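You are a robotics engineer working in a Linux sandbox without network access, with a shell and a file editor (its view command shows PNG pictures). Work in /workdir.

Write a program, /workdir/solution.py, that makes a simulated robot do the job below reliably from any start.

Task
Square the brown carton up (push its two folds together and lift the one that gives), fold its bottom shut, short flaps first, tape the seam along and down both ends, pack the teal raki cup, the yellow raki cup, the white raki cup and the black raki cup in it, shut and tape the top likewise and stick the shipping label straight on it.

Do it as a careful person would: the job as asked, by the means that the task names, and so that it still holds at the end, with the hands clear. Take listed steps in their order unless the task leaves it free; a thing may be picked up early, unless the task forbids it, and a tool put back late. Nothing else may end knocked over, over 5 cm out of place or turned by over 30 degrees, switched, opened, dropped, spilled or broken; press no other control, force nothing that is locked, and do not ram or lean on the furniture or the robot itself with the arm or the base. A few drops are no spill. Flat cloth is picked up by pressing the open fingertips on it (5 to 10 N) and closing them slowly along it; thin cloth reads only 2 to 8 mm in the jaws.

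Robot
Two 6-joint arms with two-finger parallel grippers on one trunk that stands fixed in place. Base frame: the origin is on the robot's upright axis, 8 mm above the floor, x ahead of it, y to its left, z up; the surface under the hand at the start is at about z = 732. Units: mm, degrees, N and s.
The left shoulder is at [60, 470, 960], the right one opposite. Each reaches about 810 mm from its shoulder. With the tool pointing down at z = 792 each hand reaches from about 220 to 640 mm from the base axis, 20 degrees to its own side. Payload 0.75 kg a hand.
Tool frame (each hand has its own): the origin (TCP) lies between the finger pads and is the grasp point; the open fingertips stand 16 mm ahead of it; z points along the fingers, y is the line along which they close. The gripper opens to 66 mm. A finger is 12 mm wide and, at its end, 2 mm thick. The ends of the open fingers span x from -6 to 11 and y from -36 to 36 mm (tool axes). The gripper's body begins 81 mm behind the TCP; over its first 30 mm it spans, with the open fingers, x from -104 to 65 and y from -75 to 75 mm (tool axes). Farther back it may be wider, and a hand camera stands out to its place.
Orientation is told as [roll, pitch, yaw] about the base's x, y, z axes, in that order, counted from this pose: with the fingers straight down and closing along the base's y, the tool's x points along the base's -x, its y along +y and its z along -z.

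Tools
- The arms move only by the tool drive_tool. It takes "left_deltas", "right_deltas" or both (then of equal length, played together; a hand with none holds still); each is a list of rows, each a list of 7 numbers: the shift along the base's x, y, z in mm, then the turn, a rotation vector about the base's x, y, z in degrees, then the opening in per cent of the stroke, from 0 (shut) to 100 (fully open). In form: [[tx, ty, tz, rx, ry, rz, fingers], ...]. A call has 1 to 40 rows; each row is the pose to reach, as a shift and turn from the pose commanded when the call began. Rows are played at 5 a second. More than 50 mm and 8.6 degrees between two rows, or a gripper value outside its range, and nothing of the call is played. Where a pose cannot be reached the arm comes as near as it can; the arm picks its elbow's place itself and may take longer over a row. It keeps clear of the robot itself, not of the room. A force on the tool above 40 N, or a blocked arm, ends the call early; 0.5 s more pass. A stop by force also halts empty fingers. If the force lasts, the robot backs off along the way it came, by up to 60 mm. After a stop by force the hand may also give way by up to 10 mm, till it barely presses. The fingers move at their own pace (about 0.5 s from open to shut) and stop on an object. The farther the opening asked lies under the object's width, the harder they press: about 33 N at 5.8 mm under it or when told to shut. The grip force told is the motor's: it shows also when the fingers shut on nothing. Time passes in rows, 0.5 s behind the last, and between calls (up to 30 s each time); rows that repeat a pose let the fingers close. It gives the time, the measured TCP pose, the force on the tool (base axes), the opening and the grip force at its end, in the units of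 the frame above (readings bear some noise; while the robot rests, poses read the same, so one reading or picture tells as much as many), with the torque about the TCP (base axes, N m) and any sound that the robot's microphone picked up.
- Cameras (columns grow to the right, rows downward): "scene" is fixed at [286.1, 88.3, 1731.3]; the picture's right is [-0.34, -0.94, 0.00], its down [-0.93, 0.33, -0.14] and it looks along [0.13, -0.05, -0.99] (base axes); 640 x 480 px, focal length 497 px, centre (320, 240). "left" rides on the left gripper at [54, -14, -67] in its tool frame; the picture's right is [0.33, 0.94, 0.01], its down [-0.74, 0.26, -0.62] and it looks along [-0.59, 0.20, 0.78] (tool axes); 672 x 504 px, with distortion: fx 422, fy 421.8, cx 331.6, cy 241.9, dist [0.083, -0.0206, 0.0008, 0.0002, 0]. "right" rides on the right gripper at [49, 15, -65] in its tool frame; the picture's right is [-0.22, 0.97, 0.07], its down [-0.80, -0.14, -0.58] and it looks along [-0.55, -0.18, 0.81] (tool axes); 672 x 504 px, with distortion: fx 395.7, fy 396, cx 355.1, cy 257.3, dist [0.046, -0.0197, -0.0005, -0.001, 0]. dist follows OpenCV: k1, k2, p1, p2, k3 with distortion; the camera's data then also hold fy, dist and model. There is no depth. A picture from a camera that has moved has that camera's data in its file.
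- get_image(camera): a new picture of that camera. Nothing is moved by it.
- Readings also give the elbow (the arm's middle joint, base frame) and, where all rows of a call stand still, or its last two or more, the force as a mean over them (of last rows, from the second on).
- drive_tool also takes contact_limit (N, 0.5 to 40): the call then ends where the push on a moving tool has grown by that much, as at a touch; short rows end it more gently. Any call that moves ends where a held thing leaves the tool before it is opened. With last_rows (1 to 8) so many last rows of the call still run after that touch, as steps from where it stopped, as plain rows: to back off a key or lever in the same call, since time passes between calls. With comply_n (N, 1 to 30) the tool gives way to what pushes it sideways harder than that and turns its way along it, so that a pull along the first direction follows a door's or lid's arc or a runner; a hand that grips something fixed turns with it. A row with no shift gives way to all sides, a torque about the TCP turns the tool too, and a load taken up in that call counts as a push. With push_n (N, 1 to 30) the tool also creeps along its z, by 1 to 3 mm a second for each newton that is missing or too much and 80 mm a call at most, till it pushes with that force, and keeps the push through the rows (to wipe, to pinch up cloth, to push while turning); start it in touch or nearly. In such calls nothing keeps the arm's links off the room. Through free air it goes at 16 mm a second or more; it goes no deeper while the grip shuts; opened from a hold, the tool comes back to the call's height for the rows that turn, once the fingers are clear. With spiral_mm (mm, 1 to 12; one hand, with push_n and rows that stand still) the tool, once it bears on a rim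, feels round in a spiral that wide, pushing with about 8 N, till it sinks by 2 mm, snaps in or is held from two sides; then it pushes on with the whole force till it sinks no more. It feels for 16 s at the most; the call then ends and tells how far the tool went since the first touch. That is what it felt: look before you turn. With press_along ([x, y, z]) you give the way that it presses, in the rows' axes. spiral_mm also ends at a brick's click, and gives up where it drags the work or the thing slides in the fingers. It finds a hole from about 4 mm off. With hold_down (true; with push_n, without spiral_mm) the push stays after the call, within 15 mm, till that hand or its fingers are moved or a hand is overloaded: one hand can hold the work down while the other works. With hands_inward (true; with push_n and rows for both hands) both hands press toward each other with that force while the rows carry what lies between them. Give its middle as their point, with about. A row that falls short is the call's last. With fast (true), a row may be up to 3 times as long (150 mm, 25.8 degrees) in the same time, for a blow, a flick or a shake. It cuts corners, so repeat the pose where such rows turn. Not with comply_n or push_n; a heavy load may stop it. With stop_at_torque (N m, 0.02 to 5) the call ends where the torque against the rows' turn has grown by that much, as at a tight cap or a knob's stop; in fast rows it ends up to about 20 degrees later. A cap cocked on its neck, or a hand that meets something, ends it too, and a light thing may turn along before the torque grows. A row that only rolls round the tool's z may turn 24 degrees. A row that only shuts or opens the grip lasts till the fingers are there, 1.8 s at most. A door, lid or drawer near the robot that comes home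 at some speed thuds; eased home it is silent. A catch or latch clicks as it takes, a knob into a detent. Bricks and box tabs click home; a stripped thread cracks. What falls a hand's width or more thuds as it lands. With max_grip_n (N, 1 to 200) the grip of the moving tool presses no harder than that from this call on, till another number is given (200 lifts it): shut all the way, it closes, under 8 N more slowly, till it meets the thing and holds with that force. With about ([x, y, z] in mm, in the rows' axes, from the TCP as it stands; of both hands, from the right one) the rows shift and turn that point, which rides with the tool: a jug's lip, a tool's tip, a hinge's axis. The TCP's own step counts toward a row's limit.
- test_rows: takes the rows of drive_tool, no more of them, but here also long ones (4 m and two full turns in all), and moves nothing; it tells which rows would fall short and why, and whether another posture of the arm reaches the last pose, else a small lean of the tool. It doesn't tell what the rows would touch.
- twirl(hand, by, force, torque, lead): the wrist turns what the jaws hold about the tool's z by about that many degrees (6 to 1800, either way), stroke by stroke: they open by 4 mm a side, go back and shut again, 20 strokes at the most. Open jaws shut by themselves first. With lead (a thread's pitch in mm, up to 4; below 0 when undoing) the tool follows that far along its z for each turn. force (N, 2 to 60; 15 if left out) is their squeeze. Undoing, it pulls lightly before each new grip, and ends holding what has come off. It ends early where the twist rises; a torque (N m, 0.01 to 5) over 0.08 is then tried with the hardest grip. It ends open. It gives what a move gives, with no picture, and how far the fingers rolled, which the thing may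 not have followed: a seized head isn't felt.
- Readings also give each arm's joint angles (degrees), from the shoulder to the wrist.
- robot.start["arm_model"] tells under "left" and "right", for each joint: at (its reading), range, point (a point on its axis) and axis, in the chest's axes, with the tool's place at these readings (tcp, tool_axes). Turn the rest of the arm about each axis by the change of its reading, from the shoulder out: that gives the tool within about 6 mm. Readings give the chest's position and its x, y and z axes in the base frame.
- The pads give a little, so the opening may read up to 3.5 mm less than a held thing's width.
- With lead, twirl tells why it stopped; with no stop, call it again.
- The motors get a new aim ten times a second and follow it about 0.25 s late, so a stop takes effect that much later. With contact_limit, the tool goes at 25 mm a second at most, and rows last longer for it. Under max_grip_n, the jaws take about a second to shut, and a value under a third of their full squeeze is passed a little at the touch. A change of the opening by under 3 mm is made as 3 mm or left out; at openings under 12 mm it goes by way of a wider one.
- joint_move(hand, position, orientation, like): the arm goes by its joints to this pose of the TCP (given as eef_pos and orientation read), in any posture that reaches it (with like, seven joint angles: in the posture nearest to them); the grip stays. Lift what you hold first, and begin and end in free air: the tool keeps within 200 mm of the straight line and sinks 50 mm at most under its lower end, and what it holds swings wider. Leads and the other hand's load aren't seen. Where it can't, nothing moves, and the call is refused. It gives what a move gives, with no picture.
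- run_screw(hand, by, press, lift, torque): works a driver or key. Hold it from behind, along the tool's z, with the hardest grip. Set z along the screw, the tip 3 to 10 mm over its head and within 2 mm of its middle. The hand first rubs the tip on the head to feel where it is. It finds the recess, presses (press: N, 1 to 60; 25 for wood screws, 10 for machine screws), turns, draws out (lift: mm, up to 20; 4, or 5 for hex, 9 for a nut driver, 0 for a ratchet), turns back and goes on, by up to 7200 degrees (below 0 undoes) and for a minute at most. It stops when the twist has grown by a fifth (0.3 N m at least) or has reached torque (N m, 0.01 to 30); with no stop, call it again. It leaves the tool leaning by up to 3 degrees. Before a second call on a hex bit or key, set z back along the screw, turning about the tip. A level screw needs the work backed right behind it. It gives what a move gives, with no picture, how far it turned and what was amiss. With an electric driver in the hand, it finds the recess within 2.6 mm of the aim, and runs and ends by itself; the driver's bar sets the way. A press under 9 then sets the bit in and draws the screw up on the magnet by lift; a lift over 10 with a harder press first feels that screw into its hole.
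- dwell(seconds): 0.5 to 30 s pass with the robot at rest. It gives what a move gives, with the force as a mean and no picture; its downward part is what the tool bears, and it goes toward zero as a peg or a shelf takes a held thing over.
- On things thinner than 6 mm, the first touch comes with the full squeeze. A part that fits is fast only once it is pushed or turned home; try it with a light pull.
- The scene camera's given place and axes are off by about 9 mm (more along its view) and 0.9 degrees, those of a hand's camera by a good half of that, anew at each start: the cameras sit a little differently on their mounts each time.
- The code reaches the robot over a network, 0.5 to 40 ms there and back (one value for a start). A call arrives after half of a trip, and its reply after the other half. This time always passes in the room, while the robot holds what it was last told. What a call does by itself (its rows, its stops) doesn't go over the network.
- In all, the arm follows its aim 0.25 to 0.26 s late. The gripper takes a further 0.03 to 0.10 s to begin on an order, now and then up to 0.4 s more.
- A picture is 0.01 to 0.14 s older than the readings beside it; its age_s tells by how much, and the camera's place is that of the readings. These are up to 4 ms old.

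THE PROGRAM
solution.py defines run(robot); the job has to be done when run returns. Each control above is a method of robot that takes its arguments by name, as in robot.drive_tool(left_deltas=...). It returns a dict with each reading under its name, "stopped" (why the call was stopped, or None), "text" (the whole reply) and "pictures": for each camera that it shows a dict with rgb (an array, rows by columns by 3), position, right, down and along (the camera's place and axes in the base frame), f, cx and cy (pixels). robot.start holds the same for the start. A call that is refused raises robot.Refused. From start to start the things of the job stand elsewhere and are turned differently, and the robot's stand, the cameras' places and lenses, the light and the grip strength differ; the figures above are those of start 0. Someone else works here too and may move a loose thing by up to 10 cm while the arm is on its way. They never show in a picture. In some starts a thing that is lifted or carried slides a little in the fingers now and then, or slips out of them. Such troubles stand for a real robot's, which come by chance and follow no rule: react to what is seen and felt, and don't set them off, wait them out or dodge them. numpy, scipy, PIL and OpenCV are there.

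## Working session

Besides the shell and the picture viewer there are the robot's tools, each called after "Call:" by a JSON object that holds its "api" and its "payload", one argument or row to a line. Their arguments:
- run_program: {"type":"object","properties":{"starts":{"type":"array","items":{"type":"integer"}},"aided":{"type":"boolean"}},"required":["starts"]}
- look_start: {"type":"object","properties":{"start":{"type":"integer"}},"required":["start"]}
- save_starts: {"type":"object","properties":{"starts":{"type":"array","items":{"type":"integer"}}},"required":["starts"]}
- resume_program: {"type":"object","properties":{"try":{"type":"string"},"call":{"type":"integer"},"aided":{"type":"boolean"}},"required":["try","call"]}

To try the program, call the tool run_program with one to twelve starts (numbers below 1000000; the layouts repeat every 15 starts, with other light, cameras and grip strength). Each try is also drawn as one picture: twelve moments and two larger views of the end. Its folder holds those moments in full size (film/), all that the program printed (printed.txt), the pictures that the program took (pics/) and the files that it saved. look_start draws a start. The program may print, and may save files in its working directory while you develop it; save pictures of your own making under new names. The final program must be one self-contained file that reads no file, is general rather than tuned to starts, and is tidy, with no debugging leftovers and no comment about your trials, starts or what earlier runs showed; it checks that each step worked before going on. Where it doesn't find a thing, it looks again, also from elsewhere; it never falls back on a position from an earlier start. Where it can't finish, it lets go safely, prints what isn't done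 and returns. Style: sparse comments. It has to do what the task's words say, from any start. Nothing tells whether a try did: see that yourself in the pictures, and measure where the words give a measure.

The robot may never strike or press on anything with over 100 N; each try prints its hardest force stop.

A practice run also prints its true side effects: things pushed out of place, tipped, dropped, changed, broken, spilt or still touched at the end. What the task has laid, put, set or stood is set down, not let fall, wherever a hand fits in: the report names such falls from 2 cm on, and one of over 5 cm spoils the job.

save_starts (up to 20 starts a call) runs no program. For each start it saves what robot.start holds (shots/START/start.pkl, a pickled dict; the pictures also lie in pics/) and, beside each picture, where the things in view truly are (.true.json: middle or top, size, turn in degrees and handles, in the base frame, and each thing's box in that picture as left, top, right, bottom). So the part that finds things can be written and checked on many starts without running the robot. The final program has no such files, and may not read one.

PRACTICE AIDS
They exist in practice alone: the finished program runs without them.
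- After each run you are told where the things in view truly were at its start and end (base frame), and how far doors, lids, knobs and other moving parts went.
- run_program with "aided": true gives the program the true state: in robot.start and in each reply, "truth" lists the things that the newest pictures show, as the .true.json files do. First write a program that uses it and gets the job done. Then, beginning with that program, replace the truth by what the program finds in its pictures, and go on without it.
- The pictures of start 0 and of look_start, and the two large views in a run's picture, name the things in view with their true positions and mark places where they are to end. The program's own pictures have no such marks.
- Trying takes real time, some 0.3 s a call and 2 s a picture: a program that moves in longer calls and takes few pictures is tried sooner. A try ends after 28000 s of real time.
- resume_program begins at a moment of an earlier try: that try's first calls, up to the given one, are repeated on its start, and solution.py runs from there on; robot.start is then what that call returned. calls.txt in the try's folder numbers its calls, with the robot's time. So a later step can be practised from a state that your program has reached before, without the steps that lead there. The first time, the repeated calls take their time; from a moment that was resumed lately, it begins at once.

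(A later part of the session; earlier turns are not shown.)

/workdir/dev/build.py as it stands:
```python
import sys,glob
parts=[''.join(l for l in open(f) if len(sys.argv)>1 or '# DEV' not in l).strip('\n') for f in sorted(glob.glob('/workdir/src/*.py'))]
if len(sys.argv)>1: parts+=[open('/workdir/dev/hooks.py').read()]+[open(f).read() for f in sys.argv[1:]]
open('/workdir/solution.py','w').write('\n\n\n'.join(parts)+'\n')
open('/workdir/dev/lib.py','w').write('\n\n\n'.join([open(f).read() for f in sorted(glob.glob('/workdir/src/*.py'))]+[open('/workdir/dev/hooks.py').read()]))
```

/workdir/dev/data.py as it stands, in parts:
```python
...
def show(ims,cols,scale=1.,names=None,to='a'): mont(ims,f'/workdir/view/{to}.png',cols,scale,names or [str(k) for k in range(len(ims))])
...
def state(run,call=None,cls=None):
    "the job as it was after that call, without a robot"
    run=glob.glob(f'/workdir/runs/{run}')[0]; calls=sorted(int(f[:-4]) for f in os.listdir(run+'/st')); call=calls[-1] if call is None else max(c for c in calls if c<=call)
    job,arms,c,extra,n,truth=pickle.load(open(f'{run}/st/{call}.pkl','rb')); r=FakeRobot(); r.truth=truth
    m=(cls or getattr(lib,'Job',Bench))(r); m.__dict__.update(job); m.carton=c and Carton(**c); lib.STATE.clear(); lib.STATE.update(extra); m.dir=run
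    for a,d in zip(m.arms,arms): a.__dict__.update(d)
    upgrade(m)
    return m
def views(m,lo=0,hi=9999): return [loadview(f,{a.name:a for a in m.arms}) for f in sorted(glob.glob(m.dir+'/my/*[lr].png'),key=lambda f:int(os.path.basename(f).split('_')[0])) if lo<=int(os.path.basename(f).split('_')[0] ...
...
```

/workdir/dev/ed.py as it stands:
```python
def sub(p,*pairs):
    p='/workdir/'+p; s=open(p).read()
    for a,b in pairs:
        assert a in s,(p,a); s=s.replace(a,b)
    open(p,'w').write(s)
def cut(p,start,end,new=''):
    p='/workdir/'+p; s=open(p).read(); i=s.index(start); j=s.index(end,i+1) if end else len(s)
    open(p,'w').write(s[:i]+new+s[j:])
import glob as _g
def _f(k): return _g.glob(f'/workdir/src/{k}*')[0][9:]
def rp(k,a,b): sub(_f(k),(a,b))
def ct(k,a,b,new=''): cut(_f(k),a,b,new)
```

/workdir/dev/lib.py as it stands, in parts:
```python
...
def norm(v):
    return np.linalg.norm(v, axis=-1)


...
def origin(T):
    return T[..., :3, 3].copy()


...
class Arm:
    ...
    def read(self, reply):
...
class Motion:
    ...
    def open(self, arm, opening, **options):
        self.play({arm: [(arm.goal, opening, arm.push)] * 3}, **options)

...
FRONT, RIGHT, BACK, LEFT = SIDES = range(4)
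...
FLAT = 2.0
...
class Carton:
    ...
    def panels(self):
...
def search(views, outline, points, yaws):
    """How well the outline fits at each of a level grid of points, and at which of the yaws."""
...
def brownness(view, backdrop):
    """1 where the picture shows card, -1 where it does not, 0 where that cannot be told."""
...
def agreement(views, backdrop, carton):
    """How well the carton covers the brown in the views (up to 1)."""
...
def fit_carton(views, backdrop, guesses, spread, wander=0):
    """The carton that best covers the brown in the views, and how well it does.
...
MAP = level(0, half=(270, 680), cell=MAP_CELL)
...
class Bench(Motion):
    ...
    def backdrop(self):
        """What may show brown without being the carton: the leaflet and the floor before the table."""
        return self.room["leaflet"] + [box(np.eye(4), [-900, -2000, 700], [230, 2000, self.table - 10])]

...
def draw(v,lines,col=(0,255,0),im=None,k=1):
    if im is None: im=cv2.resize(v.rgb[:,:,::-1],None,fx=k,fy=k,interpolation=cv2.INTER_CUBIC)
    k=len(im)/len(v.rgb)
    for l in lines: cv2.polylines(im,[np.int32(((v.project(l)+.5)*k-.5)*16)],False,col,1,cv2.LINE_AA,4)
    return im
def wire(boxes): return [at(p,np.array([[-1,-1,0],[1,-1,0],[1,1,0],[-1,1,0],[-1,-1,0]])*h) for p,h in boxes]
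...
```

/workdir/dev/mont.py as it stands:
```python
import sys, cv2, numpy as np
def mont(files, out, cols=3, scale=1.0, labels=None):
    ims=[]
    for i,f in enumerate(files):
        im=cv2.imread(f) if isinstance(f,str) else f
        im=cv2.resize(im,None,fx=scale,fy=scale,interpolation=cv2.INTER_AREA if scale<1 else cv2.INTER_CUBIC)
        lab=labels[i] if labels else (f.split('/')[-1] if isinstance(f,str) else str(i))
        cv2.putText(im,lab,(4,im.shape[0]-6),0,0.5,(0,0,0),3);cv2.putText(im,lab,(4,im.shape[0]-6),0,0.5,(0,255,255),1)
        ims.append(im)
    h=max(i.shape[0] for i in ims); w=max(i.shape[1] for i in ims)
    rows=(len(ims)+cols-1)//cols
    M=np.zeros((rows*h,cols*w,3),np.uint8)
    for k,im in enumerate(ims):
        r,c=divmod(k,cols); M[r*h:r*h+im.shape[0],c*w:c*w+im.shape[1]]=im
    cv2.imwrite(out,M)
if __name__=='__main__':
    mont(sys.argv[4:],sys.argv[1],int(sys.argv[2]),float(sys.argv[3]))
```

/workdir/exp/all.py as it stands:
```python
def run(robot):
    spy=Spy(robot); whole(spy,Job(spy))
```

```bash
cd /workdir && cat src/30_camera.py src/40_carton.py src/45_vision.py; cat dev/data.py
```

```text
# ----------------------------------------------------------------- cameras

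FINGER = np.linspace([[-6, -1, 17.5], [9, -1, 17.5], [9, 3.5, 17.5], [-6, 3.5, 17.5]],
                     [[-33, -1, -55], [36, -1, -55], [36, 33, -55], [-33, 33, -55]], 8).reshape(-1, 3)


class View:
    """A hand camera's picture with its lens and its pose (x right, y down, z along)."""

    def __init__(self, picture, arm, other):
        self.rgb = picture["rgb"]
        self.focal = vec(picture["f"], picture.get("fy", picture["f"]))
        self.centre = vec(picture["cx"], picture["cy"])
        self.lens = np.array(picture.get("dist", np.zeros(5)), float)
        self.arm, self.q, self.width = arm, arm.q, arm.width
        self.mount = inv(arm.links(arm.q)[3]) @ camera_place(picture)
        self.balls = [*zip(*other.shape(other.q, other.width)), *zip(at(arm.pose, arm.held_shape[:, :3]), arm.held_shape[:, 3])]
        self.develop()

    def develop(self):
        """Works out the pose, the colours relative to white and where the robot is not in the way."""
        self.pose = self.arm.camera(self.q, self.mount)
        self.tones = np.float32(self.rgb / self.arm.white)
        self.clear = np.ones(self.rgb.shape[:2], np.uint8)
        for side in (1, -1):
            self.mask(at(self.arm.fk(self.q), (FINGER + Y * self.width / 2) * [1, side, 1]))
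        for middle, radius in self.balls:
            local = at(inv(self.pose), middle)
            if local[2] > 1.5 * radius:
                self.mask(at(self.pose @ frame(local, local, X), ring(0, 0, 0, 1.2 * radius)))

    def mask(self, points):
        cv2.fillConvexPoly(self.clear, cv2.convexHull(np.int32(self.project(points))), 0)

    def unmask(self):
        self.balls = []
        self.develop()

    def pixels(self, local):
        depth = np.maximum(local[..., 2], 1e-3)
        x, y = np.clip(local[..., 0] / depth, -9, 9), np.clip(local[..., 1] / depth, -9, 9)
        k1, k2, p1, p2, _ = self.lens
        r2 = np.minimum(x * x + y * y, 2)
        k = 1 + k1 * r2 + k2 * r2 * r2
        bent = np.stack([x * k + 2 * p1 * x * y + p2 * (r2 + 2 * x * x),
                         y * k + 2 * p2 * x * y + p1 * (r2 + 2 * y * y)], -1)
        return bent * self.focal + self.centre

    def project(self, points):
        return self.pixels(at(inv(self.pose), points))

    def bearings(self, pixels):
        K = np.array([[self.focal[0], 0, self.centre[0]], [0, self.focal[1], self.centre[1]], [0, 0, 1]])
        flat = cv2.undistortPoints(np.array(pixels, float).reshape(-1, 1, 2), K, self.lens).reshape(-1, 2)
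        return unit(np.c_[flat, np.ones(len(flat))])

    def sample(self, points, image):
        """An image's values at a grid of points in the room."""
        where = self.project(points).astype(np.float32)
        return cv2.remap(image, where[..., 0], where[..., 1], cv2.INTER_LINEAR)
# ------------------------------------------------------------------ carton

LENGTH, WIDTH, CARD, FLAP = 190.0, 140.0, 3.5, 70.8
SHUT_HEIGHT, OPEN_HEIGHT = 47.5, 116.4
FRONT, RIGHT, BACK, LEFT = SIDES = range(4)
CREASES = (45.7, 41.7, 45.7, 41.7)
FLAT = 2.0
# The folds to which the flaps spring back: the short ones creased, then the front one, then all.
CREASED, HALF_SHUT, SHUT, TAPED = (0, 56, 0, 56), (41, 87, 5, 87), (48, 87, 48, 87), (90, 90, 90, 90)


class Carton:
    """Its frame lies in the middle: x toward the right wall, y toward the back wall, z toward the mouth.

    The mouth is the end that is worked on. The folds are its four flaps' angles; the other end is open or sealed.
    """

    def __init__(self, pose, shear, folds=(0, 0, 0, 0), sealed=False):
        self.pose, self.shear, self.folds, self.sealed = pose, shear, np.array(folds, float), sealed

    @staticmethod
    def lying(base, shear):
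        """The carton with the middle of its front wall on base and the mouth toward that frame's -y."""
        return Carton(base @ shift(WIDTH / 2 * cos(shear), 0, CARD + WIDTH / 2 * sin(shear)) @ turn(0, 90), shear)

    @property
    def base(self):
        return self.wall(FRONT) @ turn(0, 180) @ shift(0, 0, -CARD / 2)

    @property
    def foot(self):
        return SHUT_HEIGHT if self.sealed else OPEN_HEIGHT

    def but(self, **changes):
        return Carton(**{**vars(self), **changes})

    def wall(self, side):
        """The frame in the middle of a wall's card: z outward, y toward the mouth."""
        if side % 2:
            middle = place(LENGTH / 2, 0, 0, self.shear)
        else:
            middle = shift(-WIDTH / 2 * vec(cos(self.shear), sin(self.shear), 0))
        return self.pose @ turn(2, side // 2 * 180) @ middle @ turn(0, 90) @ shift(0, 0, CARD / 2)

    def flap(self, side, fold=None, end=1):
        """The frame in the middle of a flap's crease: z outward, y toward its free edge."""
        fold = self.folds[..., side] if fold is None else fold
        return self.wall(side) @ turn(2, 90 - 90 * end) @ shift(0, CREASES[side], 0) @ turn(0, -fold)

    def panels(self):
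        boxes = []
        for side in SIDES:
            half = vec((WIDTH if side % 2 else LENGTH) / 2, CREASES[side], CARD / 2)
            boxes.append((self.wall(side), half))
            for hinge in (self.flap(side), self.flap(side, 90 * self.sealed, -1)):
                boxes.append((hinge @ shift(0, FLAP / 2, 0), vec(half[0] - 2.9, FLAP / 2, CARD / 2)))
        return boxes
# ------------------------------------------------------------------ vision

CORNERS = grid([-1, 1], [-1, 1], [-1, 1]).reshape(-1, 3)


def corners(boxes):
    return [at(pose, CORNERS * half) for pose, half in boxes]


def ring(x, y, z, radius):
    angles = np.arange(0, 361, 10)
    return vec(x + radius * cos(angles), y + radius * sin(angles), z)


def stroke(*points):
    return np.vstack([np.linspace(a, b, int(norm(np.subtract(b, a)) / 4) + 2) for a, b in zip(points, points[1:])])


def rectangle(x0, y0, x1, y1, z):
    return stroke((x0, y0, z), (x1, y0, z), (x1, y1, z), (x0, y1, z), (x0, y0, z))


def edges(outline):
    """The middles and directions of the short pieces that make up a list of lines."""
    a, b = np.vstack([line[:-1] for line in outline]), np.vstack([line[1:] for line in outline])
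    long = norm(b - a) > 0.1
    return (a + b)[long] / 2, unit(b - a)[long]


def climb(score, start, spread, rounds=16, count=50):
    """The values near start that score best; score rates many rows of values at once."""
    random = np.random.default_rng(0)
    best, scatter = np.zeros(len(start)), np.eye(len(start))
    for _ in range(rounds):
        tries = random.multivariate_normal(best, scatter, count)
        good = tries[np.argsort(score(start + tries * spread))[-count // 5:]]
        scatter = 0.5 * scatter + 0.5 * (good - best).T @ (good - best) / len(good)
        best = good.mean(0)
    return start + best * spread


def edge_map(views, points):
    """Edges that the views agree on in a level grid of points, as complex numbers of twice their angle."""
    total, count = 0, 0.7
    for view in views:
        seen = ndimage.binary_erosion(view.sample(points, view.clear) > 0, iterations=2)
        picture = view.sample(points, cv2.GaussianBlur(np.sqrt(view.tones), (0, 0), 1))
        slope = (cv2.Sobel(picture, -1, 0, 1) + 1j * cv2.Sobel(picture, -1, 1, 0)) ** 2
        slope = slope.mean(-1)
        total, count = total + seen * slope / (np.abs(slope) + 0.04), count + seen
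    return total / count


def search(views, outline, points, yaws):
    """How well the outline fits at each of a level grid of points, and at which of the yaws."""
    found = edge_map(views, points)
    cell = points[1, 0, 0] - points[0, 0, 0]
    middles, directions = edges(outline)
    reach = int(norm(middles[:, :2]).max() / cell) + 3
    fits = []
    for yaw in yaws:
        where, d = np.round(at(turn(2, yaw), middles) / cell).astype(int) + reach, along(turn(2, yaw), directions)
        stamp = np.zeros((2 * reach + 1,) * 2, complex)
        np.add.at(stamp, (where[:, 0], where[:, 1]), (d[:, 1] + 1j * d[:, 0]) ** 2 / len(d))
        fits.append(ndimage.gaussian_filter(fftconvolve(found, stamp[::-1, ::-1], "same").real, 0.6))
    return np.max(fits, 0), np.asarray(yaws)[np.argmax(fits, 0)]


def best_place(views, outline, points, yaws):
    fit, yaw = search(views, outline, points, yaws)
    k = np.unravel_index(fit.argmax(), fit.shape)
    return place(*points[k], yaw[k]), fit[k]


def contrast(views, outline, poses, reach=0.8):
    """How sharply the pictures change across a level outline at each of the poses."""
    middles, directions = edges(outline)
    sides = [at(poses, middles + side * np.cross(directions, Z)) for side in (-reach, reach)]
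    total = 0
    for view in views:
        inner, outer = [np.sqrt(view.sample(side, view.tones)) for side in sides]
        total += (np.tanh(3 * norm(inner - outer)) * view.sample(sides[0], view.clear)).mean(-1)
    return total / len(views)


def cover(views, weights, solids):
    """The sum of each view's weights under the outline of convex solids, for many tries of them at once."""
    total = np.zeros(len(solids[0]))
    for view, weight in zip(views, weights):
        scale = len(weight) / len(view.rgb)
        drawn = [np.int32(((view.project(solid) + 0.5) * scale - 0.5) * 16) for solid in solids]
        for k in range(len(total)):
            mask = np.zeros(weight.shape, np.uint8)
            for solid in drawn:
                cv2.fillConvexPoly(mask, cv2.convexHull(solid[k]), 1, shift=4)
            total[k] += cv2.mean(weight, mask)[0] * cv2.countNonZero(mask) / scale ** 2
    return total
import sys,time,glob; sys.path.insert(0,'/workdir/dev')
from lib import *
from mont import mont
import lib; sys.modules['__main__'].Arm=Arm
def data(s):
    arms,V,P,e,T=pickle.load(open(f'/workdir/dev/ck/cal{s}.pkl','rb'))
    for f in sorted(glob.glob(f'/workdir/shots/{s}/pics/*.true.json')):
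        for t in json.load(open(f))['things']: T.setdefault(t['name'].replace('brown carton ',''),t)
    for v in V: v.develop()
    return arms,V,P,e,T
def truez(T): return truth_box(T)[0][2,3]
def show(ims,cols,scale=1.,names=None,to='a'): mont(ims,f'/workdir/view/{to}.png',cols,scale,names or [str(k) for k in range(len(ims))])
class FakeRobot:
    start=pickle.load(open('/workdir/shots/7/start.pkl','rb')); Refused=KeyboardInterrupt; truth={}
    def log(s,*a): print(*a)
def state(run,call=None,cls=None):
    "the job as it was after that call, without a robot"
    run=glob.glob(f'/workdir/runs/{run}')[0]; calls=sorted(int(f[:-4]) for f in os.listdir(run+'/st')); call=calls[-1] if call is None else max(c for c in calls if c<=call)
    job,arms,c,extra,n,truth=pickle.load(open(f'{run}/st/{call}.pkl','rb')); r=FakeRobot(); r.truth=truth
    m=(cls or getattr(lib,'Job',Bench))(r); m.__dict__.update(job); m.carton=c and Carton(**c); lib.STATE.clear(); lib.STATE.update(extra); m.dir=run
    for a,d in zip(m.arms,arms): a.__dict__.update(d)
    upgrade(m)
    return m
def views(m,lo=0,hi=9999): return [loadview(f,{a.name:a for a in m.arms}) for f in sorted(glob.glob(m.dir+'/my/*[lr].png'),key=lambda f:int(os.path.basename(f).split('_')[0])) if lo<=int(os.path.basename(f).split('_')[0])<=hi]
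def unwrap(m,V,s=2.6):
    "top with both end walls folded out, each from its best view"
    S=seam_of(m.carton); out=[]
    for T,ra in((S@shift(-98.5,0,0)@turn(1,-90),(-90,0)),(S,(-112,112)),(S@shift(98.5,0,0)@turn(1,90),(0,90))):
        mid=at(T,[np.mean(ra),0,0]); v=max(V,key=lambda v:unit(origin(v.pose)-mid)@T[:3,2]); out+=[rect(v,T,ra,(-45,45),s,gam=.8)]; out+=[out[-1][:,:4]*0]
    return np.hstack(out)
def tapes(pat):
    rows=[]
    for run in sorted(glob.glob('/workdir/runs/'+pat)):
        for c in [int(l.split()[0][1:]) for l in open(run+'/out.txt') if ' red ' in l]:
            m=state(os.path.basename(run),c-1); V=views(m,c-20,c)[-4:]
            m.carton,fit=fit_carton(V,m.backdrop(),m.guesses,(15,15,0,6,5)); rows.append((run.split('start')[1],c,V,m))
    return rows
```

```bash
cd /workdir && for d in runs/116_* runs/106_* runs/103_* runs/105_*; do echo -n "$(basename $d): "; grep -B1 -E '^#[0-9]+ cant' $d/out.txt | grep carton | sed -E 's/ +/ /g; s/\[ /[/g; s/\.( |\])/\1/g' | sed -E 's/.*\]\[[^]]*\] ([0-9]+) \[[^]]*\] ([0-9.]+) off(\[[^ ]* [^ ]*).*/\1 \2 \3]/' | tr '\n' '|'; echo; done
```

```text
116_start100: 102 0.86 [-9.3 -10.7]|101 0.88 [-7.9 -10.2]|96 0.89 [-3.1 -5.9]|90 0.92 [-0.6 -4.2]|
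116_start101: 88 0.96 [0.8 -1.3]|90 0.97 [1 -1.1]|
116_start102: 89 0.96 [0.1 -1.1]|90 0.98 [0 -0.9]|
116_start103: 94 0.91 [-2.4 -3.9]|90 0.95 [-0.1 -1.3]|
116_start104: 89 0.94 [1 -1.1]|90 0.94 [0.7 -3]|
116_start109: 89 0.97 [0.1 -2]|90 0.98 [-0.4 -2.2]|
116_start98: 91 0.92 [1.8 -1.2]|90 0.96 [1.6 -1.1]|
116_start99: 89 0.95 [-0 -0.2]|90 0.97 [0.2 -1]|
106_start90: 89 0.95 [0.5 -1]|90 0.96 [-0 -3.1]|
106_start91: 91 0.9 [0.8 -2.4]|90 0.93 [1.4 -2.5]|
106_start92: 89 0.94 [3.5 -3.8]|90 0.93 [2.3 -5.3]|
106_start93: 89 0.94 [0.3 -1.7]|90 0.97 [0.2 -1.3]|
106_start94: 89 0.94 [0.1 -1.6]|
106_start95: 89 0.96 [-1.1 -1.4]|90 0.97 [-1.5 -1]|
106_start96: 89 0.96 [0.4 -0.6]|90 0.97 [0.2 -1.8]|
106_start97: 
103_start75: 88 0.95 [0.8 -2]|90 0.96 [0.2 -2.6]|
103_start77: 88 0.95 [3 -4.4]|90 0.94 [2.1 -6.1]|
103_start80: 89 0.95 [-1.6 0.3]|90 0.95 [-2 0.4]|
103_start83: 90 0.92 [0.4 -5]|90 0.95 [1.2 -3.2]|
103_start84: 89 0.96 [-0.9 -0.2]|90 0.97 [-1 -0.5]|
103_start85: 96 0.88 [-4.5 -7]|90 0.91 [-0.4 -4.4]|
103_start89: 89 0.92 [0.4 -1]|90 0.95 [-0.2 -2.4]|
105_start75: 89 0.95 [0.8 -1.6]|90 0.97 [0.9 -3]|
105_start85: 95 0.89 [-3.5 -5.6]|90 0.91 [-0.1 -3.9]|90 0.91 [0.5 -3]|
105_start86: 89 0.97 [1.2 -1.5]|90 0.98 [0.7 -1.3]|
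105_start87: 90 0.95 [0.1 -0.2]|90 0.97 [-0.7 -0.7]|
```

```bash
cd /workdir && cat src/50_things.py | sed -n 1,256p; grep -n "def draw" -A14 dev/lib.py
```

```text
# ------------------------------------------------------------------ things

LEAFLET_SLOPE = 54.0
SLOTS = [stroke((x, end * 50, 12), (x, end * 110, 12)) for x in (42, 48) for end in (-1, 1)]

CUP_HEIGHT, CUP_RADIUS = 50.0, 24.0
CUP_BOXES = [([-21, -21, 0], [21, 21, 52])]
CUP_OUTLINE = [ring(0, 0, CUP_HEIGHT - 1, 21.7), ring(0, 0, CUP_HEIGHT - 1, 18)]
# Its edges: height, radius, the way that they face along the axis.
CUP_RINGS = ((0, 15.5, -1), (13.5, 24, -1), (38, 24.5, 0), (50, 22.7, 1))

# The gun's x runs along its handle, its y toward the side of the roll.
GUN_LIES = 29.0
GUN_MIDDLE, ROLLER = vec(114, 15, -2), vec(234, -33, 0)
GUN_OUTLINE = [ring(130, 26, 24.5, 54), ring(130, 26, 24.5, 38), ring(234, -33, 25, 12), rectangle(-61, -11, 66, 11, 12)]
GUN_IN_HAND = [ring(130, 26, 24.5, 54)[13:24], ring(130, 26, -22.5, 54)[17:24], stroke((71, -6, 13), (71, 6, 13)),
               stroke((55, 20, -25), (55, 40, -25))]
GUN_PLATE = [stroke(*vec([56, 160, 238, 231, 191, 56, 56], [40, 39, -31, -41, -31, -14, 40], -29))]
GUN_BOXES = [([-61, -12, -16], [70, 12, 16]), ([66, -28, -29], [184, 80, 29]), ([180, -45, -29], [246, 10, 29])]

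LABEL_LIES = 75.0
LABEL_OUTLINE = [rectangle(-57, -38, 57, 38, 0)]
LABEL_MARGIN = rectangle(-53, -35, 53, 35, 0)
FEEDER_BOXES = [([-35, -60, -75], [86, 60, 1]), ([-57, -38, -3], [57, 38, 1])]


def level(z, middle=(450, 80), half=(270, 600), cell=2.0):
    return grid(*[m + np.arange(-h, h + 1, cell) for m, h in zip(middle, half)], [z])[:, :, 0]


def find_leaflet(spots):
    """The frame in the middle of the leaflet's foot, its x pointing away from the robot."""
    spots = spots[(spots[:, 2] > 790) & (spots[:, 0] > 560)]
    yaws = np.arange(-40, 40, 0.5)
    feet = at(turn(2, -yaws), spots)
    feet[..., 0] -= (feet[..., 2] - 700) * cos(LEAFLET_SLOPE) / sin(LEAFLET_SLOPE)
    on = np.abs(feet[..., 0] - np.median(feet[..., 0], 1)[:, None]) < 3
    k = on.sum(1).argmax()
    x, y, _ = feet[k, on[k]].T
    return turn(2, yaws[k]) @ shift(x.mean(), np.percentile(y, [1, 99]).mean(), 700)


def bare_table(views, points):
    """Where most views show the table's own colour."""
    votes = -0.3
    for view in views:
        r, g, b = np.moveaxis(cv2.blur(view.tones, (3, 3)), 2, 0)
        grey = (r < 1.27 * b) & (b < 1.25 * r) & (g > 0.42)
        steep = unit(origin(view.pose) - points)[..., 2] ** 2
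        votes += steep * view.sample(points, np.float32(1.5 * grey - 0.5) * view.clear)
    return votes > 0


def brownness(view, backdrop):
    """1 where the picture shows card, -1 where it does not, 0 where that cannot be told."""
    r, g, b = np.moveaxis(cv2.blur(view.tones, (3, 3)), 2, 0)
    weight = np.clip((r - 1.27 * b) / 0.08, -1, 1)
    pixels = grid(np.arange(2, len(r), 4), np.arange(2, len(r.T), 4))[..., ::-1]
    far = at(view.pose, 3000 * view.bearings(pixels)).reshape(pixels.shape[:2] + (3,))
    doubtful = cv2.resize(np.uint8(hidden(backdrop, far, origin(view.pose))), r.shape[::-1]) > 0
    doubtful |= (r > 1.6 * g + 0.1) | (g > 2.1 * b + 0.15)
    return np.where(doubtful, np.minimum(weight, 0), weight) * view.clear


def agreement(views, backdrop, carton):
    """How well the carton covers the brown in the views (up to 1)."""
    weights = [brownness(view, backdrop) for view in views]
    brown, known = [np.maximum(w, 0) for w in weights], [np.abs(w) for w in weights]
    panels, around = [corners([(pose[None], half + more) for pose, half in carton.panels()]) for more in (0, 12)]
    inside = cover(views, brown, panels)[0]
    return inside / (cover(views, brown, around)[0] + cover(views, known, panels)[0] - inside + 500)


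def fit_carton(views, backdrop, guesses, spread, wander=0):
    """The carton that best covers the brown in the views, and how well it does.

    The spread is that of x, y, z, heading and shear. With wander it is also sought that far off.
    """
    weights = [brownness(view, backdrop) for view in views]
    small = [cv2.resize(weight, None, fx=0.25, fy=0.25, interpolation=cv2.INTER_AREA) for weight in weights]

    def varied(carton, values):
        loose = carton.shear > FLAT and not carton.sealed
        shear = np.maximum(carton.shear + loose * values[..., 4], FLAT)
        risen = shift(0, 0, WIDTH / 2 * (sin(shear) - sin(carton.shear)) * carton.pose[2, 1])
        pose = shift(origin(carton.pose) + values[..., :3]) @ turn(2, values[..., 3]) @ shift(-origin(carton.pose))
        return carton.but(pose=risen @ pose @ carton.pose, shear=shear)

    def covered(carton, values, maps):
        return cover(views, maps, corners(varied(carton, values).panels()))

    def improved(carton, maps, share, rounds):
        def score(values):
            return covered(carton, values, maps) - 40 * ((values / np.maximum(spread, 1)) ** 2).sum(1)
        return varied(carton, climb(score, np.zeros(5), share * vec(*spread), rounds))

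    if wander:
        steps = np.arange(-wander, wander + 1, 30)
        tries = grid(steps, steps, [0], np.arange(-90, 90, 22.5), [0]).reshape(-1, 5)
        guesses = [varied(guess, tries[covered(guess, tries, small).argmax()]) for guess in guesses]
    guesses = [improved(improved(guess, small, 1, 12), small, 0.6, 12) for guess in guesses]
    still = np.zeros((1, 5))
    carton = improved(max(guesses, key=lambda guess: covered(guess, still, small)), weights, 0.25, 16)
    return carton, agreement(views, backdrop, carton)


def find_flat_carton(views, backdrop, z, z_spread):
    guess = Carton.lying(place(430, 210, z, -90), FLAT)
    carton, fit = fit_carton(views, backdrop, [guess], (12, 12, z_spread, 8, 0), 240)
    middle = carton.pose @ turn(0, -90)
    bases = middle @ turn(2, vec(0, 180)) @ turn(0, 90) @ inv(Carton.lying(np.eye(4), FLAT).pose)
    return bases[contrast(views, SLOTS, bases).argmax()], fit


def sharpened(views, outline, pose, spread=(1.5, 1.5, 0, 1.5)):
    values = climb(lambda v: contrast(views, outline, pose @ place(*v.T)), np.zeros(4), vec(*spread), 10)
    return pose @ place(*values)


def colour_at(views, points):
    seen = np.vstack([view.sample(points[None], view.tones)[view.sample(points[None], view.clear) > 0]
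                      for view in views])
    return np.median(seen, 0) + 0.01 if len(seen) else np.full(3, np.nan)


def taped(views, carton):
    """Whether tape, redder or shinier than card, shows all along the top seam and down both ends."""
    seam = seam_of(carton)
    faces = [(seam @ shift((LENGTH / 2 + CARD) * end, 0, 0) @ turn(1, 90 * end), end * vec(10, 20, 30)) for end in (-1, 1)]
    for face, places in faces + [(seam, range(-85, 86, 17))]:
        view = max(views, key=lambda view: unit(origin(view.pose) - origin(face)) @ face[:3, 2])
        for s in places:
            r, g, _ = np.divide(*[colour_at([view], at(face, grid(s + np.r_[-3:4], y, [0]).reshape(-1, 3)))
                                  for y in (np.r_[-14:15], np.r_[-50:-34, 34:50])])
            STATE.setdefault('red', []).append(round(100 * r ** 1.5 / g) if r > 0 else 0)  # DEV
            if r ** 1.5 < 1.05 * g:
                return False
    return True


def find_gun(views, points):
    pose, fit = best_place(views, GUN_OUTLINE, points + (GUN_LIES + 22) * Z, np.arange(-180, 180, 2.0))
    return sharpened(views, GUN_OUTLINE, pose @ shift(0, 0, -22), (1.5, 1.5, 0, 0.7)), fit


def gun_grip(x, z, pitch):
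    """A hand on the gun's handle, in the gun's frame."""
    return shift(x, 0, z) @ turn(1, 90 + pitch) @ turn(2, 180)


def find_grip(own, others, hand):
    """How the gun has slid and swung in the hand, from that hand's view and others of its plate."""
    def score(values):
        poses = hand @ inv(shift(0, values[:, 3], 0) @ gun_grip(*values.T[:3]))
        return contrast([own], GUN_IN_HAND, poses) + 2 * contrast(others, GUN_PLATE, poses, 2)

    for view in (own, *others):
        view.unmask()
    tries = grid(np.arange(20, 61, 1.5), np.arange(-9, 10, 1.5), np.arange(22, 66, 1.0), [-3, 0]).reshape(-1, 4)
    best = climb(score, tries[score(tries).argmax()], vec(1, 1, 1, 1))
    return shift(0, best[3], 0) @ gun_grip(*best[:3]), score(best[None])[0]


def find_label(views, points):
    pose, fit = best_place(views, LABEL_OUTLINE, points, np.arange(-90, 90, 3.0))
    return sharpened(views, LABEL_OUTLINE, pose), fit


def label_pinch(s, aside, h, pitch, askew):
    """A hand on the label's end, in the label's frame."""
    return pointing(vec(s, aside, h), 0, pitch, 90) @ shift(TIP) @ turn(1, askew) @ shift(-TIP)


def find_pinch(view, hand):
    """How far the label has slid along and aside and turned in the hand, and how well it shows."""
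    def poses(values):
        s, aside, askew, droop = values.T
        return hand @ inv(label_pinch(s - 43, aside, 0, -droop, askew))

    def score(values, reach):
        margin = at(poses(values), LABEL_MARGIN)
        return contrast([view], LABEL_OUTLINE, poses(values), reach) - view.sample(margin, brown).mean(-1)

    view.unmask()
    brown = np.float32(view.tones[..., 0] > 1.3 * view.tones[..., 2])
    tries = grid(np.arange(-12, 7, 3), np.arange(-12, 13, 3), np.arange(-40, 41, 2), [16]).reshape(-1, 4)
    best = climb(lambda values: score(values, 1.2), tries[score(tries, 3).argmax()], vec(1.5, 1.5, 1.5, 3))
    return best[:3], score(best[None], 1.2)[0]


def cup_name(colour):
    r, g, b = colour
    if g > 1.35 * r + 0.03:
        return "teal"
    if r > 1.7 * b + 0.08:
        return "yellow"
    return "white" if g > 0.45 else "black"


def find_cup(views, points, name, taken):
    """The foot of the upright cup of that colour, outside the boxes that are taken, and how well it shows."""
    fit, _ = search(views, CUP_OUTLINE, points + (CUP_HEIGHT - 1) * Z, [0])
    fit[gap_to(taken, points + 25 * Z) < 10] = 0
    peaks = np.argwhere((fit == ndimage.maximum_filter(fit, 21)) & (fit > 0.15))
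    for k in sorted(map(tuple, peaks), key=lambda k: -fit[k])[:6]:
        foot = sharpened(views, CUP_OUTLINE, shift(points[k]), (1, 1, 0, 0))
        if cup_name(colour_at(views, at(foot, ring(0, 0, CUP_HEIGHT, 19.8)))) == name:
            return foot, fit[k]
    return None, 0


def cup_likeness(views, poses, reach):
    """How sharply the views show a cup's edges, and its brown sleeve between them, at each of the poses."""
    z, radius, end = np.repeat(CUP_RINGS, 24, 0).T
    out = vec(cos(15 * np.arange(len(z))), sin(15 * np.arange(len(z))), 0)
    points, tangents = at(poses, radius[:, None] * out + z[:, None] * Z), along(poses, np.cross(Z, out))
    sleeve = at(poses, 24 * out + (17 + 0.35 * z[:, None]) * Z)
    total, count = 0, 20
    for view in views:
        eye = unit(origin(view.pose) - points)
        side, face = (along(poses, out) * eye).sum(-1) > 0, end * (poses[:, None, :3, 2] * eye).sum(-1) > 0.5
        seen = (side | face) * view.sample(points, view.clear)
        shades = cv2.GaussianBlur(np.log(view.tones + 0.08), (0, 0), 0.7 * reach)
        a, b = [view.sample(points + step * unit(np.cross(tangents, eye)), shades) for step in (-reach, reach)]
        not_brown = view.sample(sleeve, np.float32(view.tones[..., 0] < 1.5 * view.tones[..., 2]))
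        total, count = total + (seen * (np.tanh(1.5 * norm(a - b)) - 0.5 * side * not_brown)).sum(-1), count + seen.sum(-1)
    return total / count


def tumbled(x, y, z, yaw, tilt):
    """A cup over a point of the table, its mouth tilted from up toward the yaw."""
    return place(x, y, z + CUP_RADIUS, yaw) @ turn(1, tilt) @ shift(0, 0, -CUP_HEIGHT / 2)


def tilt_of(cup):
    return 90 - 90 * round(cup[2, 2])


def find_fallen_cup(views, points):
    """The pose of a cup that lies or stands, either way up, at one of the points, and how well it shows."""
    turns = [(yaw, 90) for yaw in range(0, 360, 12)] + [(0, 0), (0, 180)]
    tries = [np.c_[points, np.tile(angles, (len(points), 1))] for angles in turns]
    fits = [cup_likeness(views, tumbled(*values.T), 2.5) for values in tries]
    best = np.array([climb(lambda v: cup_likeness(views, tumbled(*v.T), 1.2), tries[k][fits[k].argmax()], vec(2, 2, 0.5, 4, 1), 10)
                     for k in np.argsort(np.max(fits, 1))[-6:]])
    fits = cup_likeness(views, tumbled(*best.T), 1.2)
    STATE['fits'] = np.c_[best, 100 * fits]  # DEV
    x, y, _, yaw, tilt = best[fits.argmax()]
    return tumbled(x, y, points[0, 2], yaw, 90 * round(tilt / 90)), fits.max()


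def brown_spot(views, backdrop, points, allowed):
    """The allowed point of a grid that the views agree most to be brown, and how much they do."""
    seen = [view.sample(points, brownness(view, backdrop)) for view in views]
    brown = allowed * ndimage.gaussian_filter(np.sum(seen, 0) / (np.abs(seen).sum(0) + 0.5), 2)
    return points[np.unravel_index(brown.argmax(), brown.shape)], brown.max()
2362:def draw(v,lines,col=(0,255,0),im=None,k=1):
2363-    if im is None: im=cv2.resize(v.rgb[:,:,::-1],None,fx=k,fy=k,interpolation=cv2.INTER_CUBIC)
2364-    k=len(im)/len(v.rgb)
2365-    for l in lines: cv2.polylines(im,[np.int32(((v.project(l)+.5)*k-.5)*16)],False,col,1,cv2.LINE_AA,4)
2366-    return im
2367-def wire(boxes): return [at(p,np.array([[-1,-1,0],[1,-1,0],[1,1,0],[-1,1,0],[-1,-1,0]])*h) for p,h in boxes]
2368-def true_pose(T,name):
2369-    t=T.get({'gun':'red tape gun','label':'shipping label'}.get(name,name+' raki cup'))
2370-    if not t: return None
2371-    if name=='gun': return place(*t['centre'],t['yaw'])@shift(-92.7,-17.6,0)
2372-    if name=='label': return place(*t['centre'],wrap(t['yaw']+90,180))
2373-    return shift(*t['centre'][:2],t['foot_top_z'][0])
2374-def gauge(m):
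2375-    if 'g' not in STATE:
2376-        c=true_carton(m.robot.truth); STATE['g']=m.carton.pose@inv(c.pose) if c else np.eye(4)
```

```bash
cd /workdir && ./p <<'E'
m=state('116_start100',341); V=views(m,334,342); print(len(V), len(m.guesses))
g=m.guesses[0]
c,fit=fit_carton(V,m.backdrop(),m.guesses,(15,15,0,6,5))
print(fit, agreement(V,m.backdrop(),g), origin(g.pose), origin(c.pose), g.shear, c.shear)
ims=[]
for v in V:
    im=draw(v,wire(c.panels())); im=draw(v,wire(g.panels()),(255,0,0),im); ims.append(im)
    w=brownness(v,m.backdrop()); ims.append(np.uint8(np.dstack([127+120*w]*3)))
show(ims,2,1.)
E
```

```text
2 1
0.8609012366137277 0.8880430359693783 [393.1  85.8 851.3] [384.7  76.4 851.3] 90.96703408341885 102.17509731535306
```

View /workdir/view/a.png

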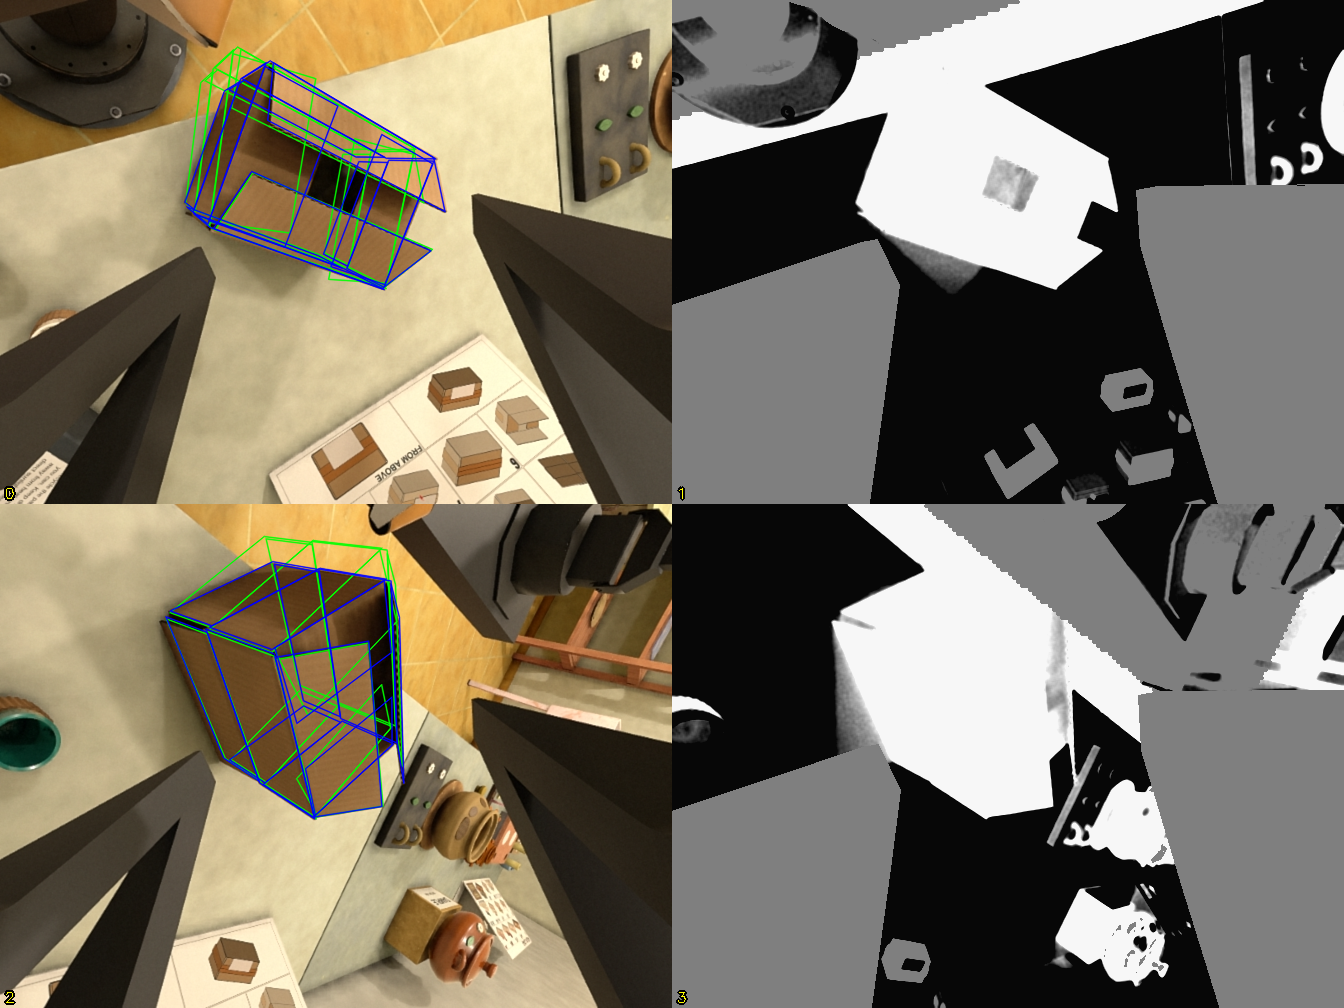

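```bash
cd /workdir && ./p <<'E'
runs=['106_start%d'%s for s in range(90,98)]+['116_start%d'%s for s in range(98,105)]
ims=[]
for r in runs:
    m=state(r,150)
    first=MAP[m.bare.argmax(0),0,0]; ys=MAP[0,:,1]
    sel=np.abs(ys-80)<330
    print(r, np.percentile(first[sel],[5,25,50,75,95]), [int(first[np.abs(ys-y).argmin()]) for y in range(-300,501,100)])
    ims.append(np.dstack([np.uint8(m.bare[::-1,::-1]*255)]*3))
show(ims,3,1.2)
E
```

```text
106_start90 [232. 244. 248. 248. 252.] [212, 248, 248, 248, 248, 244, 244, 244, 244]
106_start91 [196. 224. 272. 280. 284.] [200, 196, 220, 280, 276, 268, 220, 256, 248]
106_start92 [196. 196. 196. 196. 208.] [200, 196, 196, 196, 196, 196, 200, 200, 248]
106_start93 [196.  208.  252.  280.  303.2] [224, 304, 292, 280, 264, 252, 208, 220, 228]
106_start94 [224. 228. 236. 240. 276.] [284, 276, 244, 236, 232, 224, 240, 220, 208]
106_start95 [196. 196. 204. 220. 232.] [220, 196, 204, 204, 196, 196, 236, 220, 296]
106_start96 [196.  212.  232.  252.  275.2] [196, 196, 204, 240, 196, 208, 244, 280, 284]
106_start97 [200.8 212.  220.  224.  232. ] [200, 212, 216, 220, 224, 224, 220, 232, 240]
116_start98 [196. 264. 276. 280. 288.] [216, 196, 224, 240, 280, 276, 272, 268, 264]
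116_start99 [208.8 224.  232.  240.  272. ] [216, 276, 268, 236, 228, 220, 236, 224, 236]
116_start100 [196.  264.  284.  296.  323.2] [196, 272, 204, 292, 300, 268, 212, 328, 336]
116_start101 [216.  224.  224.  232.  251.2] [196, 216, 220, 224, 224, 224, 244, 232, 236]
116_start102 [196. 196. 200. 248. 260.] [196, 260, 248, 196, 240, 260, 196, 264, 252]
116_start103 [256.8 284.  288.  292.  292. ] [228, 296, 292, 288, 284, 284, 284, 280, 336]
116_start104 [240. 264. 276. 284. 288.] [200, 264, 268, 264, 276, 280, 284, 288, 296]
```

View /workdir/view/a.png

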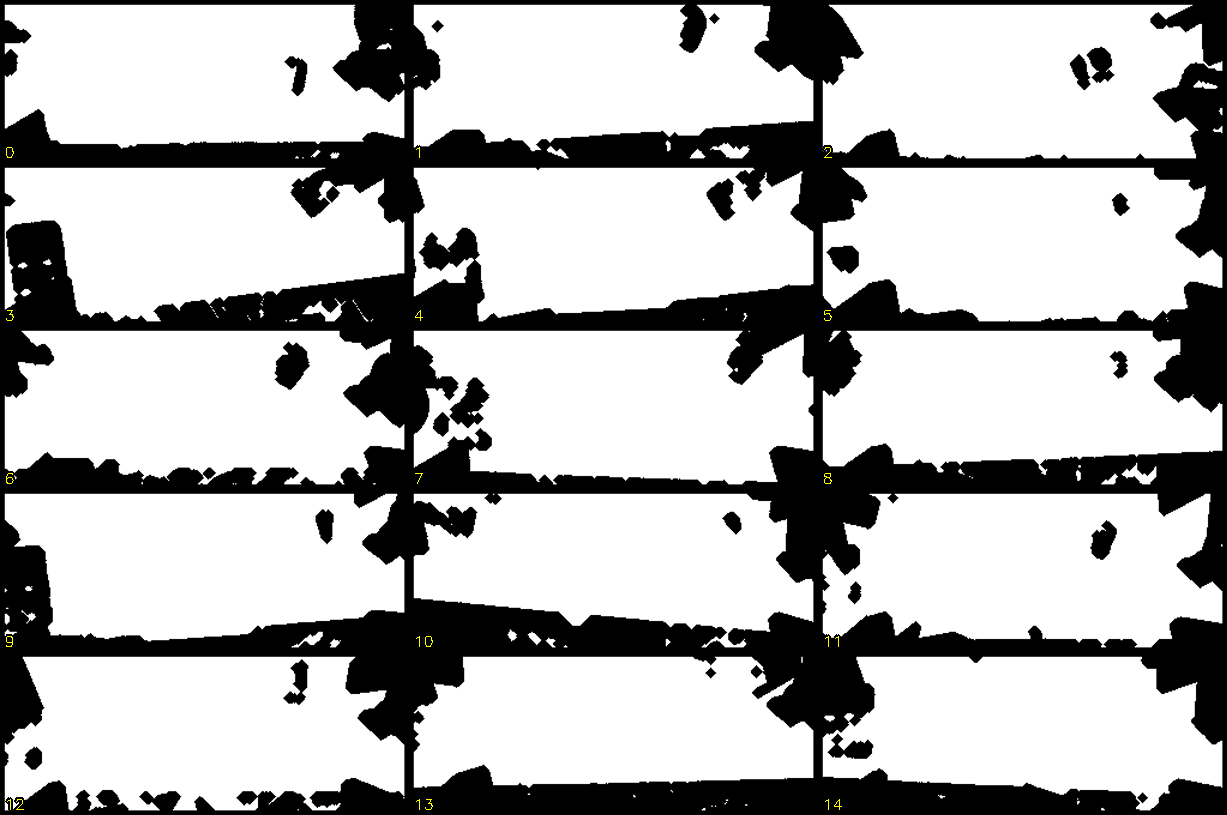

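```bash
cd /workdir && grep -n "def coff" -A8 dev/hooks.py; grep -n "def upgrade" -A10 dev/*.py | grep -v lib.py; python - <<'E'
import sys; sys.path.insert(0,'dev')
from ed import *
rp('70',"""        self.table = 742.0
""","""        self.table, self.front = 742.0, 230.0
""")
rp('70',"""| known, iterations=4)
""","""| known, iterations=4)
        self.front = np.percentile(MAP[self.bare.argmax(0), 0, 0][np.abs(MAP[0, :, 1]) < 350], 90) + 5
""")
rp('70',"[230, 2000, self.table - 10]","[self.front, 2000, self.table]")
rp('50',"loose = carton.shear > FLAT and not carton.sealed","loose = carton.shear > FLAT and not carton.sealed and carton.folds[BACK] < 30")
E
cat p; grep -n "lib.py" dev/build.py
```

```text
105:def coff(m,c):
106-    if not m.robot.truth: return ''
107-    t=true_carton(m.robot.fresh,STATE.get('top',False))
108-    return t and f"off{difference(gauge(m)@t.pose,c.pose)} true {t.shear:.0f} {t.folds}"
109-def rep(m,tag,*arms): report(m.robot,m,tag,*(arms or m.arms))
110-import traceback
111-SHORT='survey square shut tape turn teal yellow white black shut2 tape2 label smooth home rest'.split()
112-def retried(m,e): m.robot.log('RETRY',e,[f.name+str(f.lineno) for f in traceback.extract_tb(e.__traceback__)][1:]); m.robot.pic('scene','fail')
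113-def guarded(spy,m,todo):
dev/hooks.py:120:def upgrade(m):
dev/hooks.py-121-    for a in m.arms:
dev/hooks.py-122-        if a.load is None: a.load=(0,np.zeros(3))
dev/hooks.py-123-    m.guesses=[Carton(**g) for g in m.guesses] or [m.carton]
dev/hooks.py-124-def auto(robot,*points):
dev/hooks.py-125-    "restores whichever of the points this try was resumed from"
dev/hooks.py-126-    def miss(p):
dev/hooks.py-127-        arms=pickle.load(open(f'/workdir/runs/{p[0]}/st/{p[1]}.pkl','rb'))[1]
dev/hooks.py-128-        return sum(norm(origin(a['told'])-robot.start[a['name']+'_eef_pos']) for a in arms)
dev/hooks.py-129-    return restore(robot,*min(points,key=miss))
dev/hooks.py-130-def true_grip(m,T=None):
--
#!/bin/bash
# python from stdin with dev/data loaded
cd /workdir; rm -f view/a.png; (echo "from data import *"; cat) > /tmp/p.py; PYTHONPATH=/workdir/dev:$PYTHONPATH python /tmp/p.py 2>&1 | tail -${1:-60}
5:open('/workdir/dev/lib.py','w').write('\n\n\n'.join([open(f).read() for f in sorted(glob.glob('/workdir/src/*.py'))]+[open('/workdir/dev/hooks.py').read()]))
```

```bash
cd /workdir && python dev/build.py exp/all.py && cat > dev/tfront.py <<'E'
from data import *
import re
runs=['106_start%d'%s for s in range(90,97)]+['116_start%d'%s for s in range(98,105)]+['116_start109']
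for r in runs[int(sys.argv[1])::2]:
    out=[]
    lines=open(f'/workdir/runs/{r}/out.txt').read().split('\n')
    for i,l in enumerate(lines):
        w=l.split()
        if len(w)>2 and w[1]=='=====' and w[2]=='label': break
        if len(w)>2 and w[1]=='carton' and 'off[' in l:
            c=int(w[0][1:]); m=state(r,c-1); n=2 if m.left.held else 4; V=views(m,c-30,c)[-n:]
            off=np.array(re.search(r'off\[([^]]*)\]',l)[1].split(),float); pos=np.array(re.search(r'carton \[([^]]*)\]',l)[1].split(),float); f0=float(l.split(' off')[0].split()[-1])
            m.front=np.percentile(MAP[m.bare.argmax(0), 0, 0][np.abs(MAP[0, :, 1]) < 350], 90) + 5
            k,fit=fit_carton(V,m.backdrop(),m.guesses,(15,15,0,6,5))
            new=off[:2]+origin(k.pose)[:2]-pos[:2]; ts=float(re.search(r'true (\d+)',l)[1])
            out.append(f"{'*'*(n==2)}{norm(off[:2]):.0f}>{norm(new):.0f}/{100*f0:.0f}>{100*fit:.0f}"+(f"s{k.shear-ts:+.0f}" if abs(k.shear-ts)>2.5 else ''))
    print(r[9:],int(m.front),*out,flush=True)
E
cd dev; (python tfront.py 0 > /tmp/s1.txt 2>&1 & python tfront.py 1 > /tmp/s2.txt 2>&1; wait); cat /tmp/s1.txt /tmp/s2.txt
```

```text
90 257 1>1/98>98 1>1/98>98 2>3/91>91 1>1/93>93 1>0/97>97 *1>1/95>95 0>0/96>97 1>1/96>97 1>1/94>95 1>1/92>93 1>1/92>93 1>1/93>94 1>1/97>97 *3>4/96>96 1>1/97>97
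92 209 1>1/99>99 2>2/99>99 2>2/99>99 3>2/98>98 7>6/90>90 6>6/92>92 4>4/95>94 *5>5/94>94 3>3/96>95 3>3/96>96 3>3/95>96 3>3/92>92 4>4/91>91 4>4/93>93 4>3/95>95 3>3/95>95 *6>6/93>93 3>2/94>94
94 287 1>0/98>99 2>2/96>96 3>4/90>90 2>3/91>91 1>0/95>95 *2>1/94>94 3>535/83>0 1>600/90>12 1>2/88>88 1>0/88>88 0>0/90>90 0>0/89>89 0>1/89>89
96 257 0>1/99>99 0>1/98>98 2>3/93>93 2>3/94>94 1>1/96>96 *1>1/96>96 1>2/96>96 1>1/97>97 1>1/94>95 2>3/91>91 2>4/92>92 0>0/97>97 *2>2/97>97 0>1/97>97
99 277 1>1/98>99 1>2/97>98 1>1/94>94 1>1/94>95 2>1/94>96 *0>1/95>95 1>1/96>97 4>4/96>97 1>0/93>96 1>1/92>92 0>1/93>94 1>1/96>97 *1>1/97>97 1>1/97>97
101 249 1>1/99>99 1>1/98>98 3>3/94>94 2>2/94>94 1>1/97>97 *2>2/96>96 1>1/97>97 1>2/98>98 2>2/96>96 2>2/92>92 2>2/93>93 1>1/97>97 *1>1/97>97 0>0/98>98
103 301 1>1/97>99 1>0/95>98 2>2/93>95 2>2/92>94 1>1/93>97 *5>1/91>96 1>1/93>95s+4 0>1/94>98 4>5/88>97 2>4/85>92 1>3/89>92 2>3/90>94 1>0/95>98 *1>2/95>98 0>1/96>97
109 287 1>1/97>99 1>0/98>99 1>0/98>99 1>1/97>98 2>3/93>93 2>2/94>94 1>1/96>96 *2>2/97>97 2>2/95>96 3>3/94>96 1>2/93>95 1>1/91>92 1>2/92>93 1>1/96>97 *2>2/98>98 2>2/96>96
91 289 1>1/98>99 1>2/96>97 3>3/89>90 3>4/91>92 2>3/92>94 *3>3/90>93 2>2/91>93 2>3/93>96 1>2/93>96 2>2/91>92 1>2/91>94 1>2/94>95 *3>3/93>94 1>2/92>94
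93 297 1>1/96>99 1>1/96>97 2>2/91>92 2>2/92>94 1>2/93>95 *2>1/94>96 2>1/94>95 2>1/94>97 2>3/90>94 2>1/90>92 1>0/90>93 0>1/94>95 1>0/94>95 *1>2/97>97 1>0/97>97
95 237 1>1/99>99 1>1/99>99 1>1/98>98 1>1/95>95 1>1/95>95 2>1/96>96 *2>2/96>96 2>2/96>96 3>3/95>95 1>0/95>95 1>1/92>92 2>2/93>93 1>2/96>96 *2>1/97>97 2>2/97>97
98 293 0>1/97>99 1>1/96>98 3>3/94>95 2>2/94>95 1>2/93>96 *2>3/92>96 2>2/93>96 3>2/95>98 2>4/92>96 1>3/87>92 2>2/90>91 1>2/92>94 1>1/95>97 *2>3/96>97 1>1/96>98
100 309 2>2/95>99 1>1/94>97 3>4/91>93 2>3/90>92 2>2/90>95 *14>2/86>94 2>7/92>91s+12 *13>3/88>96 2>6/92>91s+11 *7>3/89>96 1>2/92>93s+6 3>2/93>97 3>7/87>95 2>3/89>92 1>4/88>93 1>2/92>95 *4>4/92>96 1>2/93>96
102 261 1>1/98>99 1>1/97>98 2>2/93>94 1>2/93>94 0>0/96>96 *1>1/96>96 1>1/96>97 1>1/96>97 1>1/94>95 1>2/92>92 0>1/93>94 0>0/96>97 *1>1/98>98 0>0/98>98
104 289 0>0/99>99 1>0/98>98 3>3/92>91 2>3/92>92 1>1/96>96 *1>2/94>94 0>1/94>95 2>2/95>96 1>4/95>95 2>3/91>91 1>2/91>91 0>0/95>95 *3>3/94>95 0>0/95>95
```

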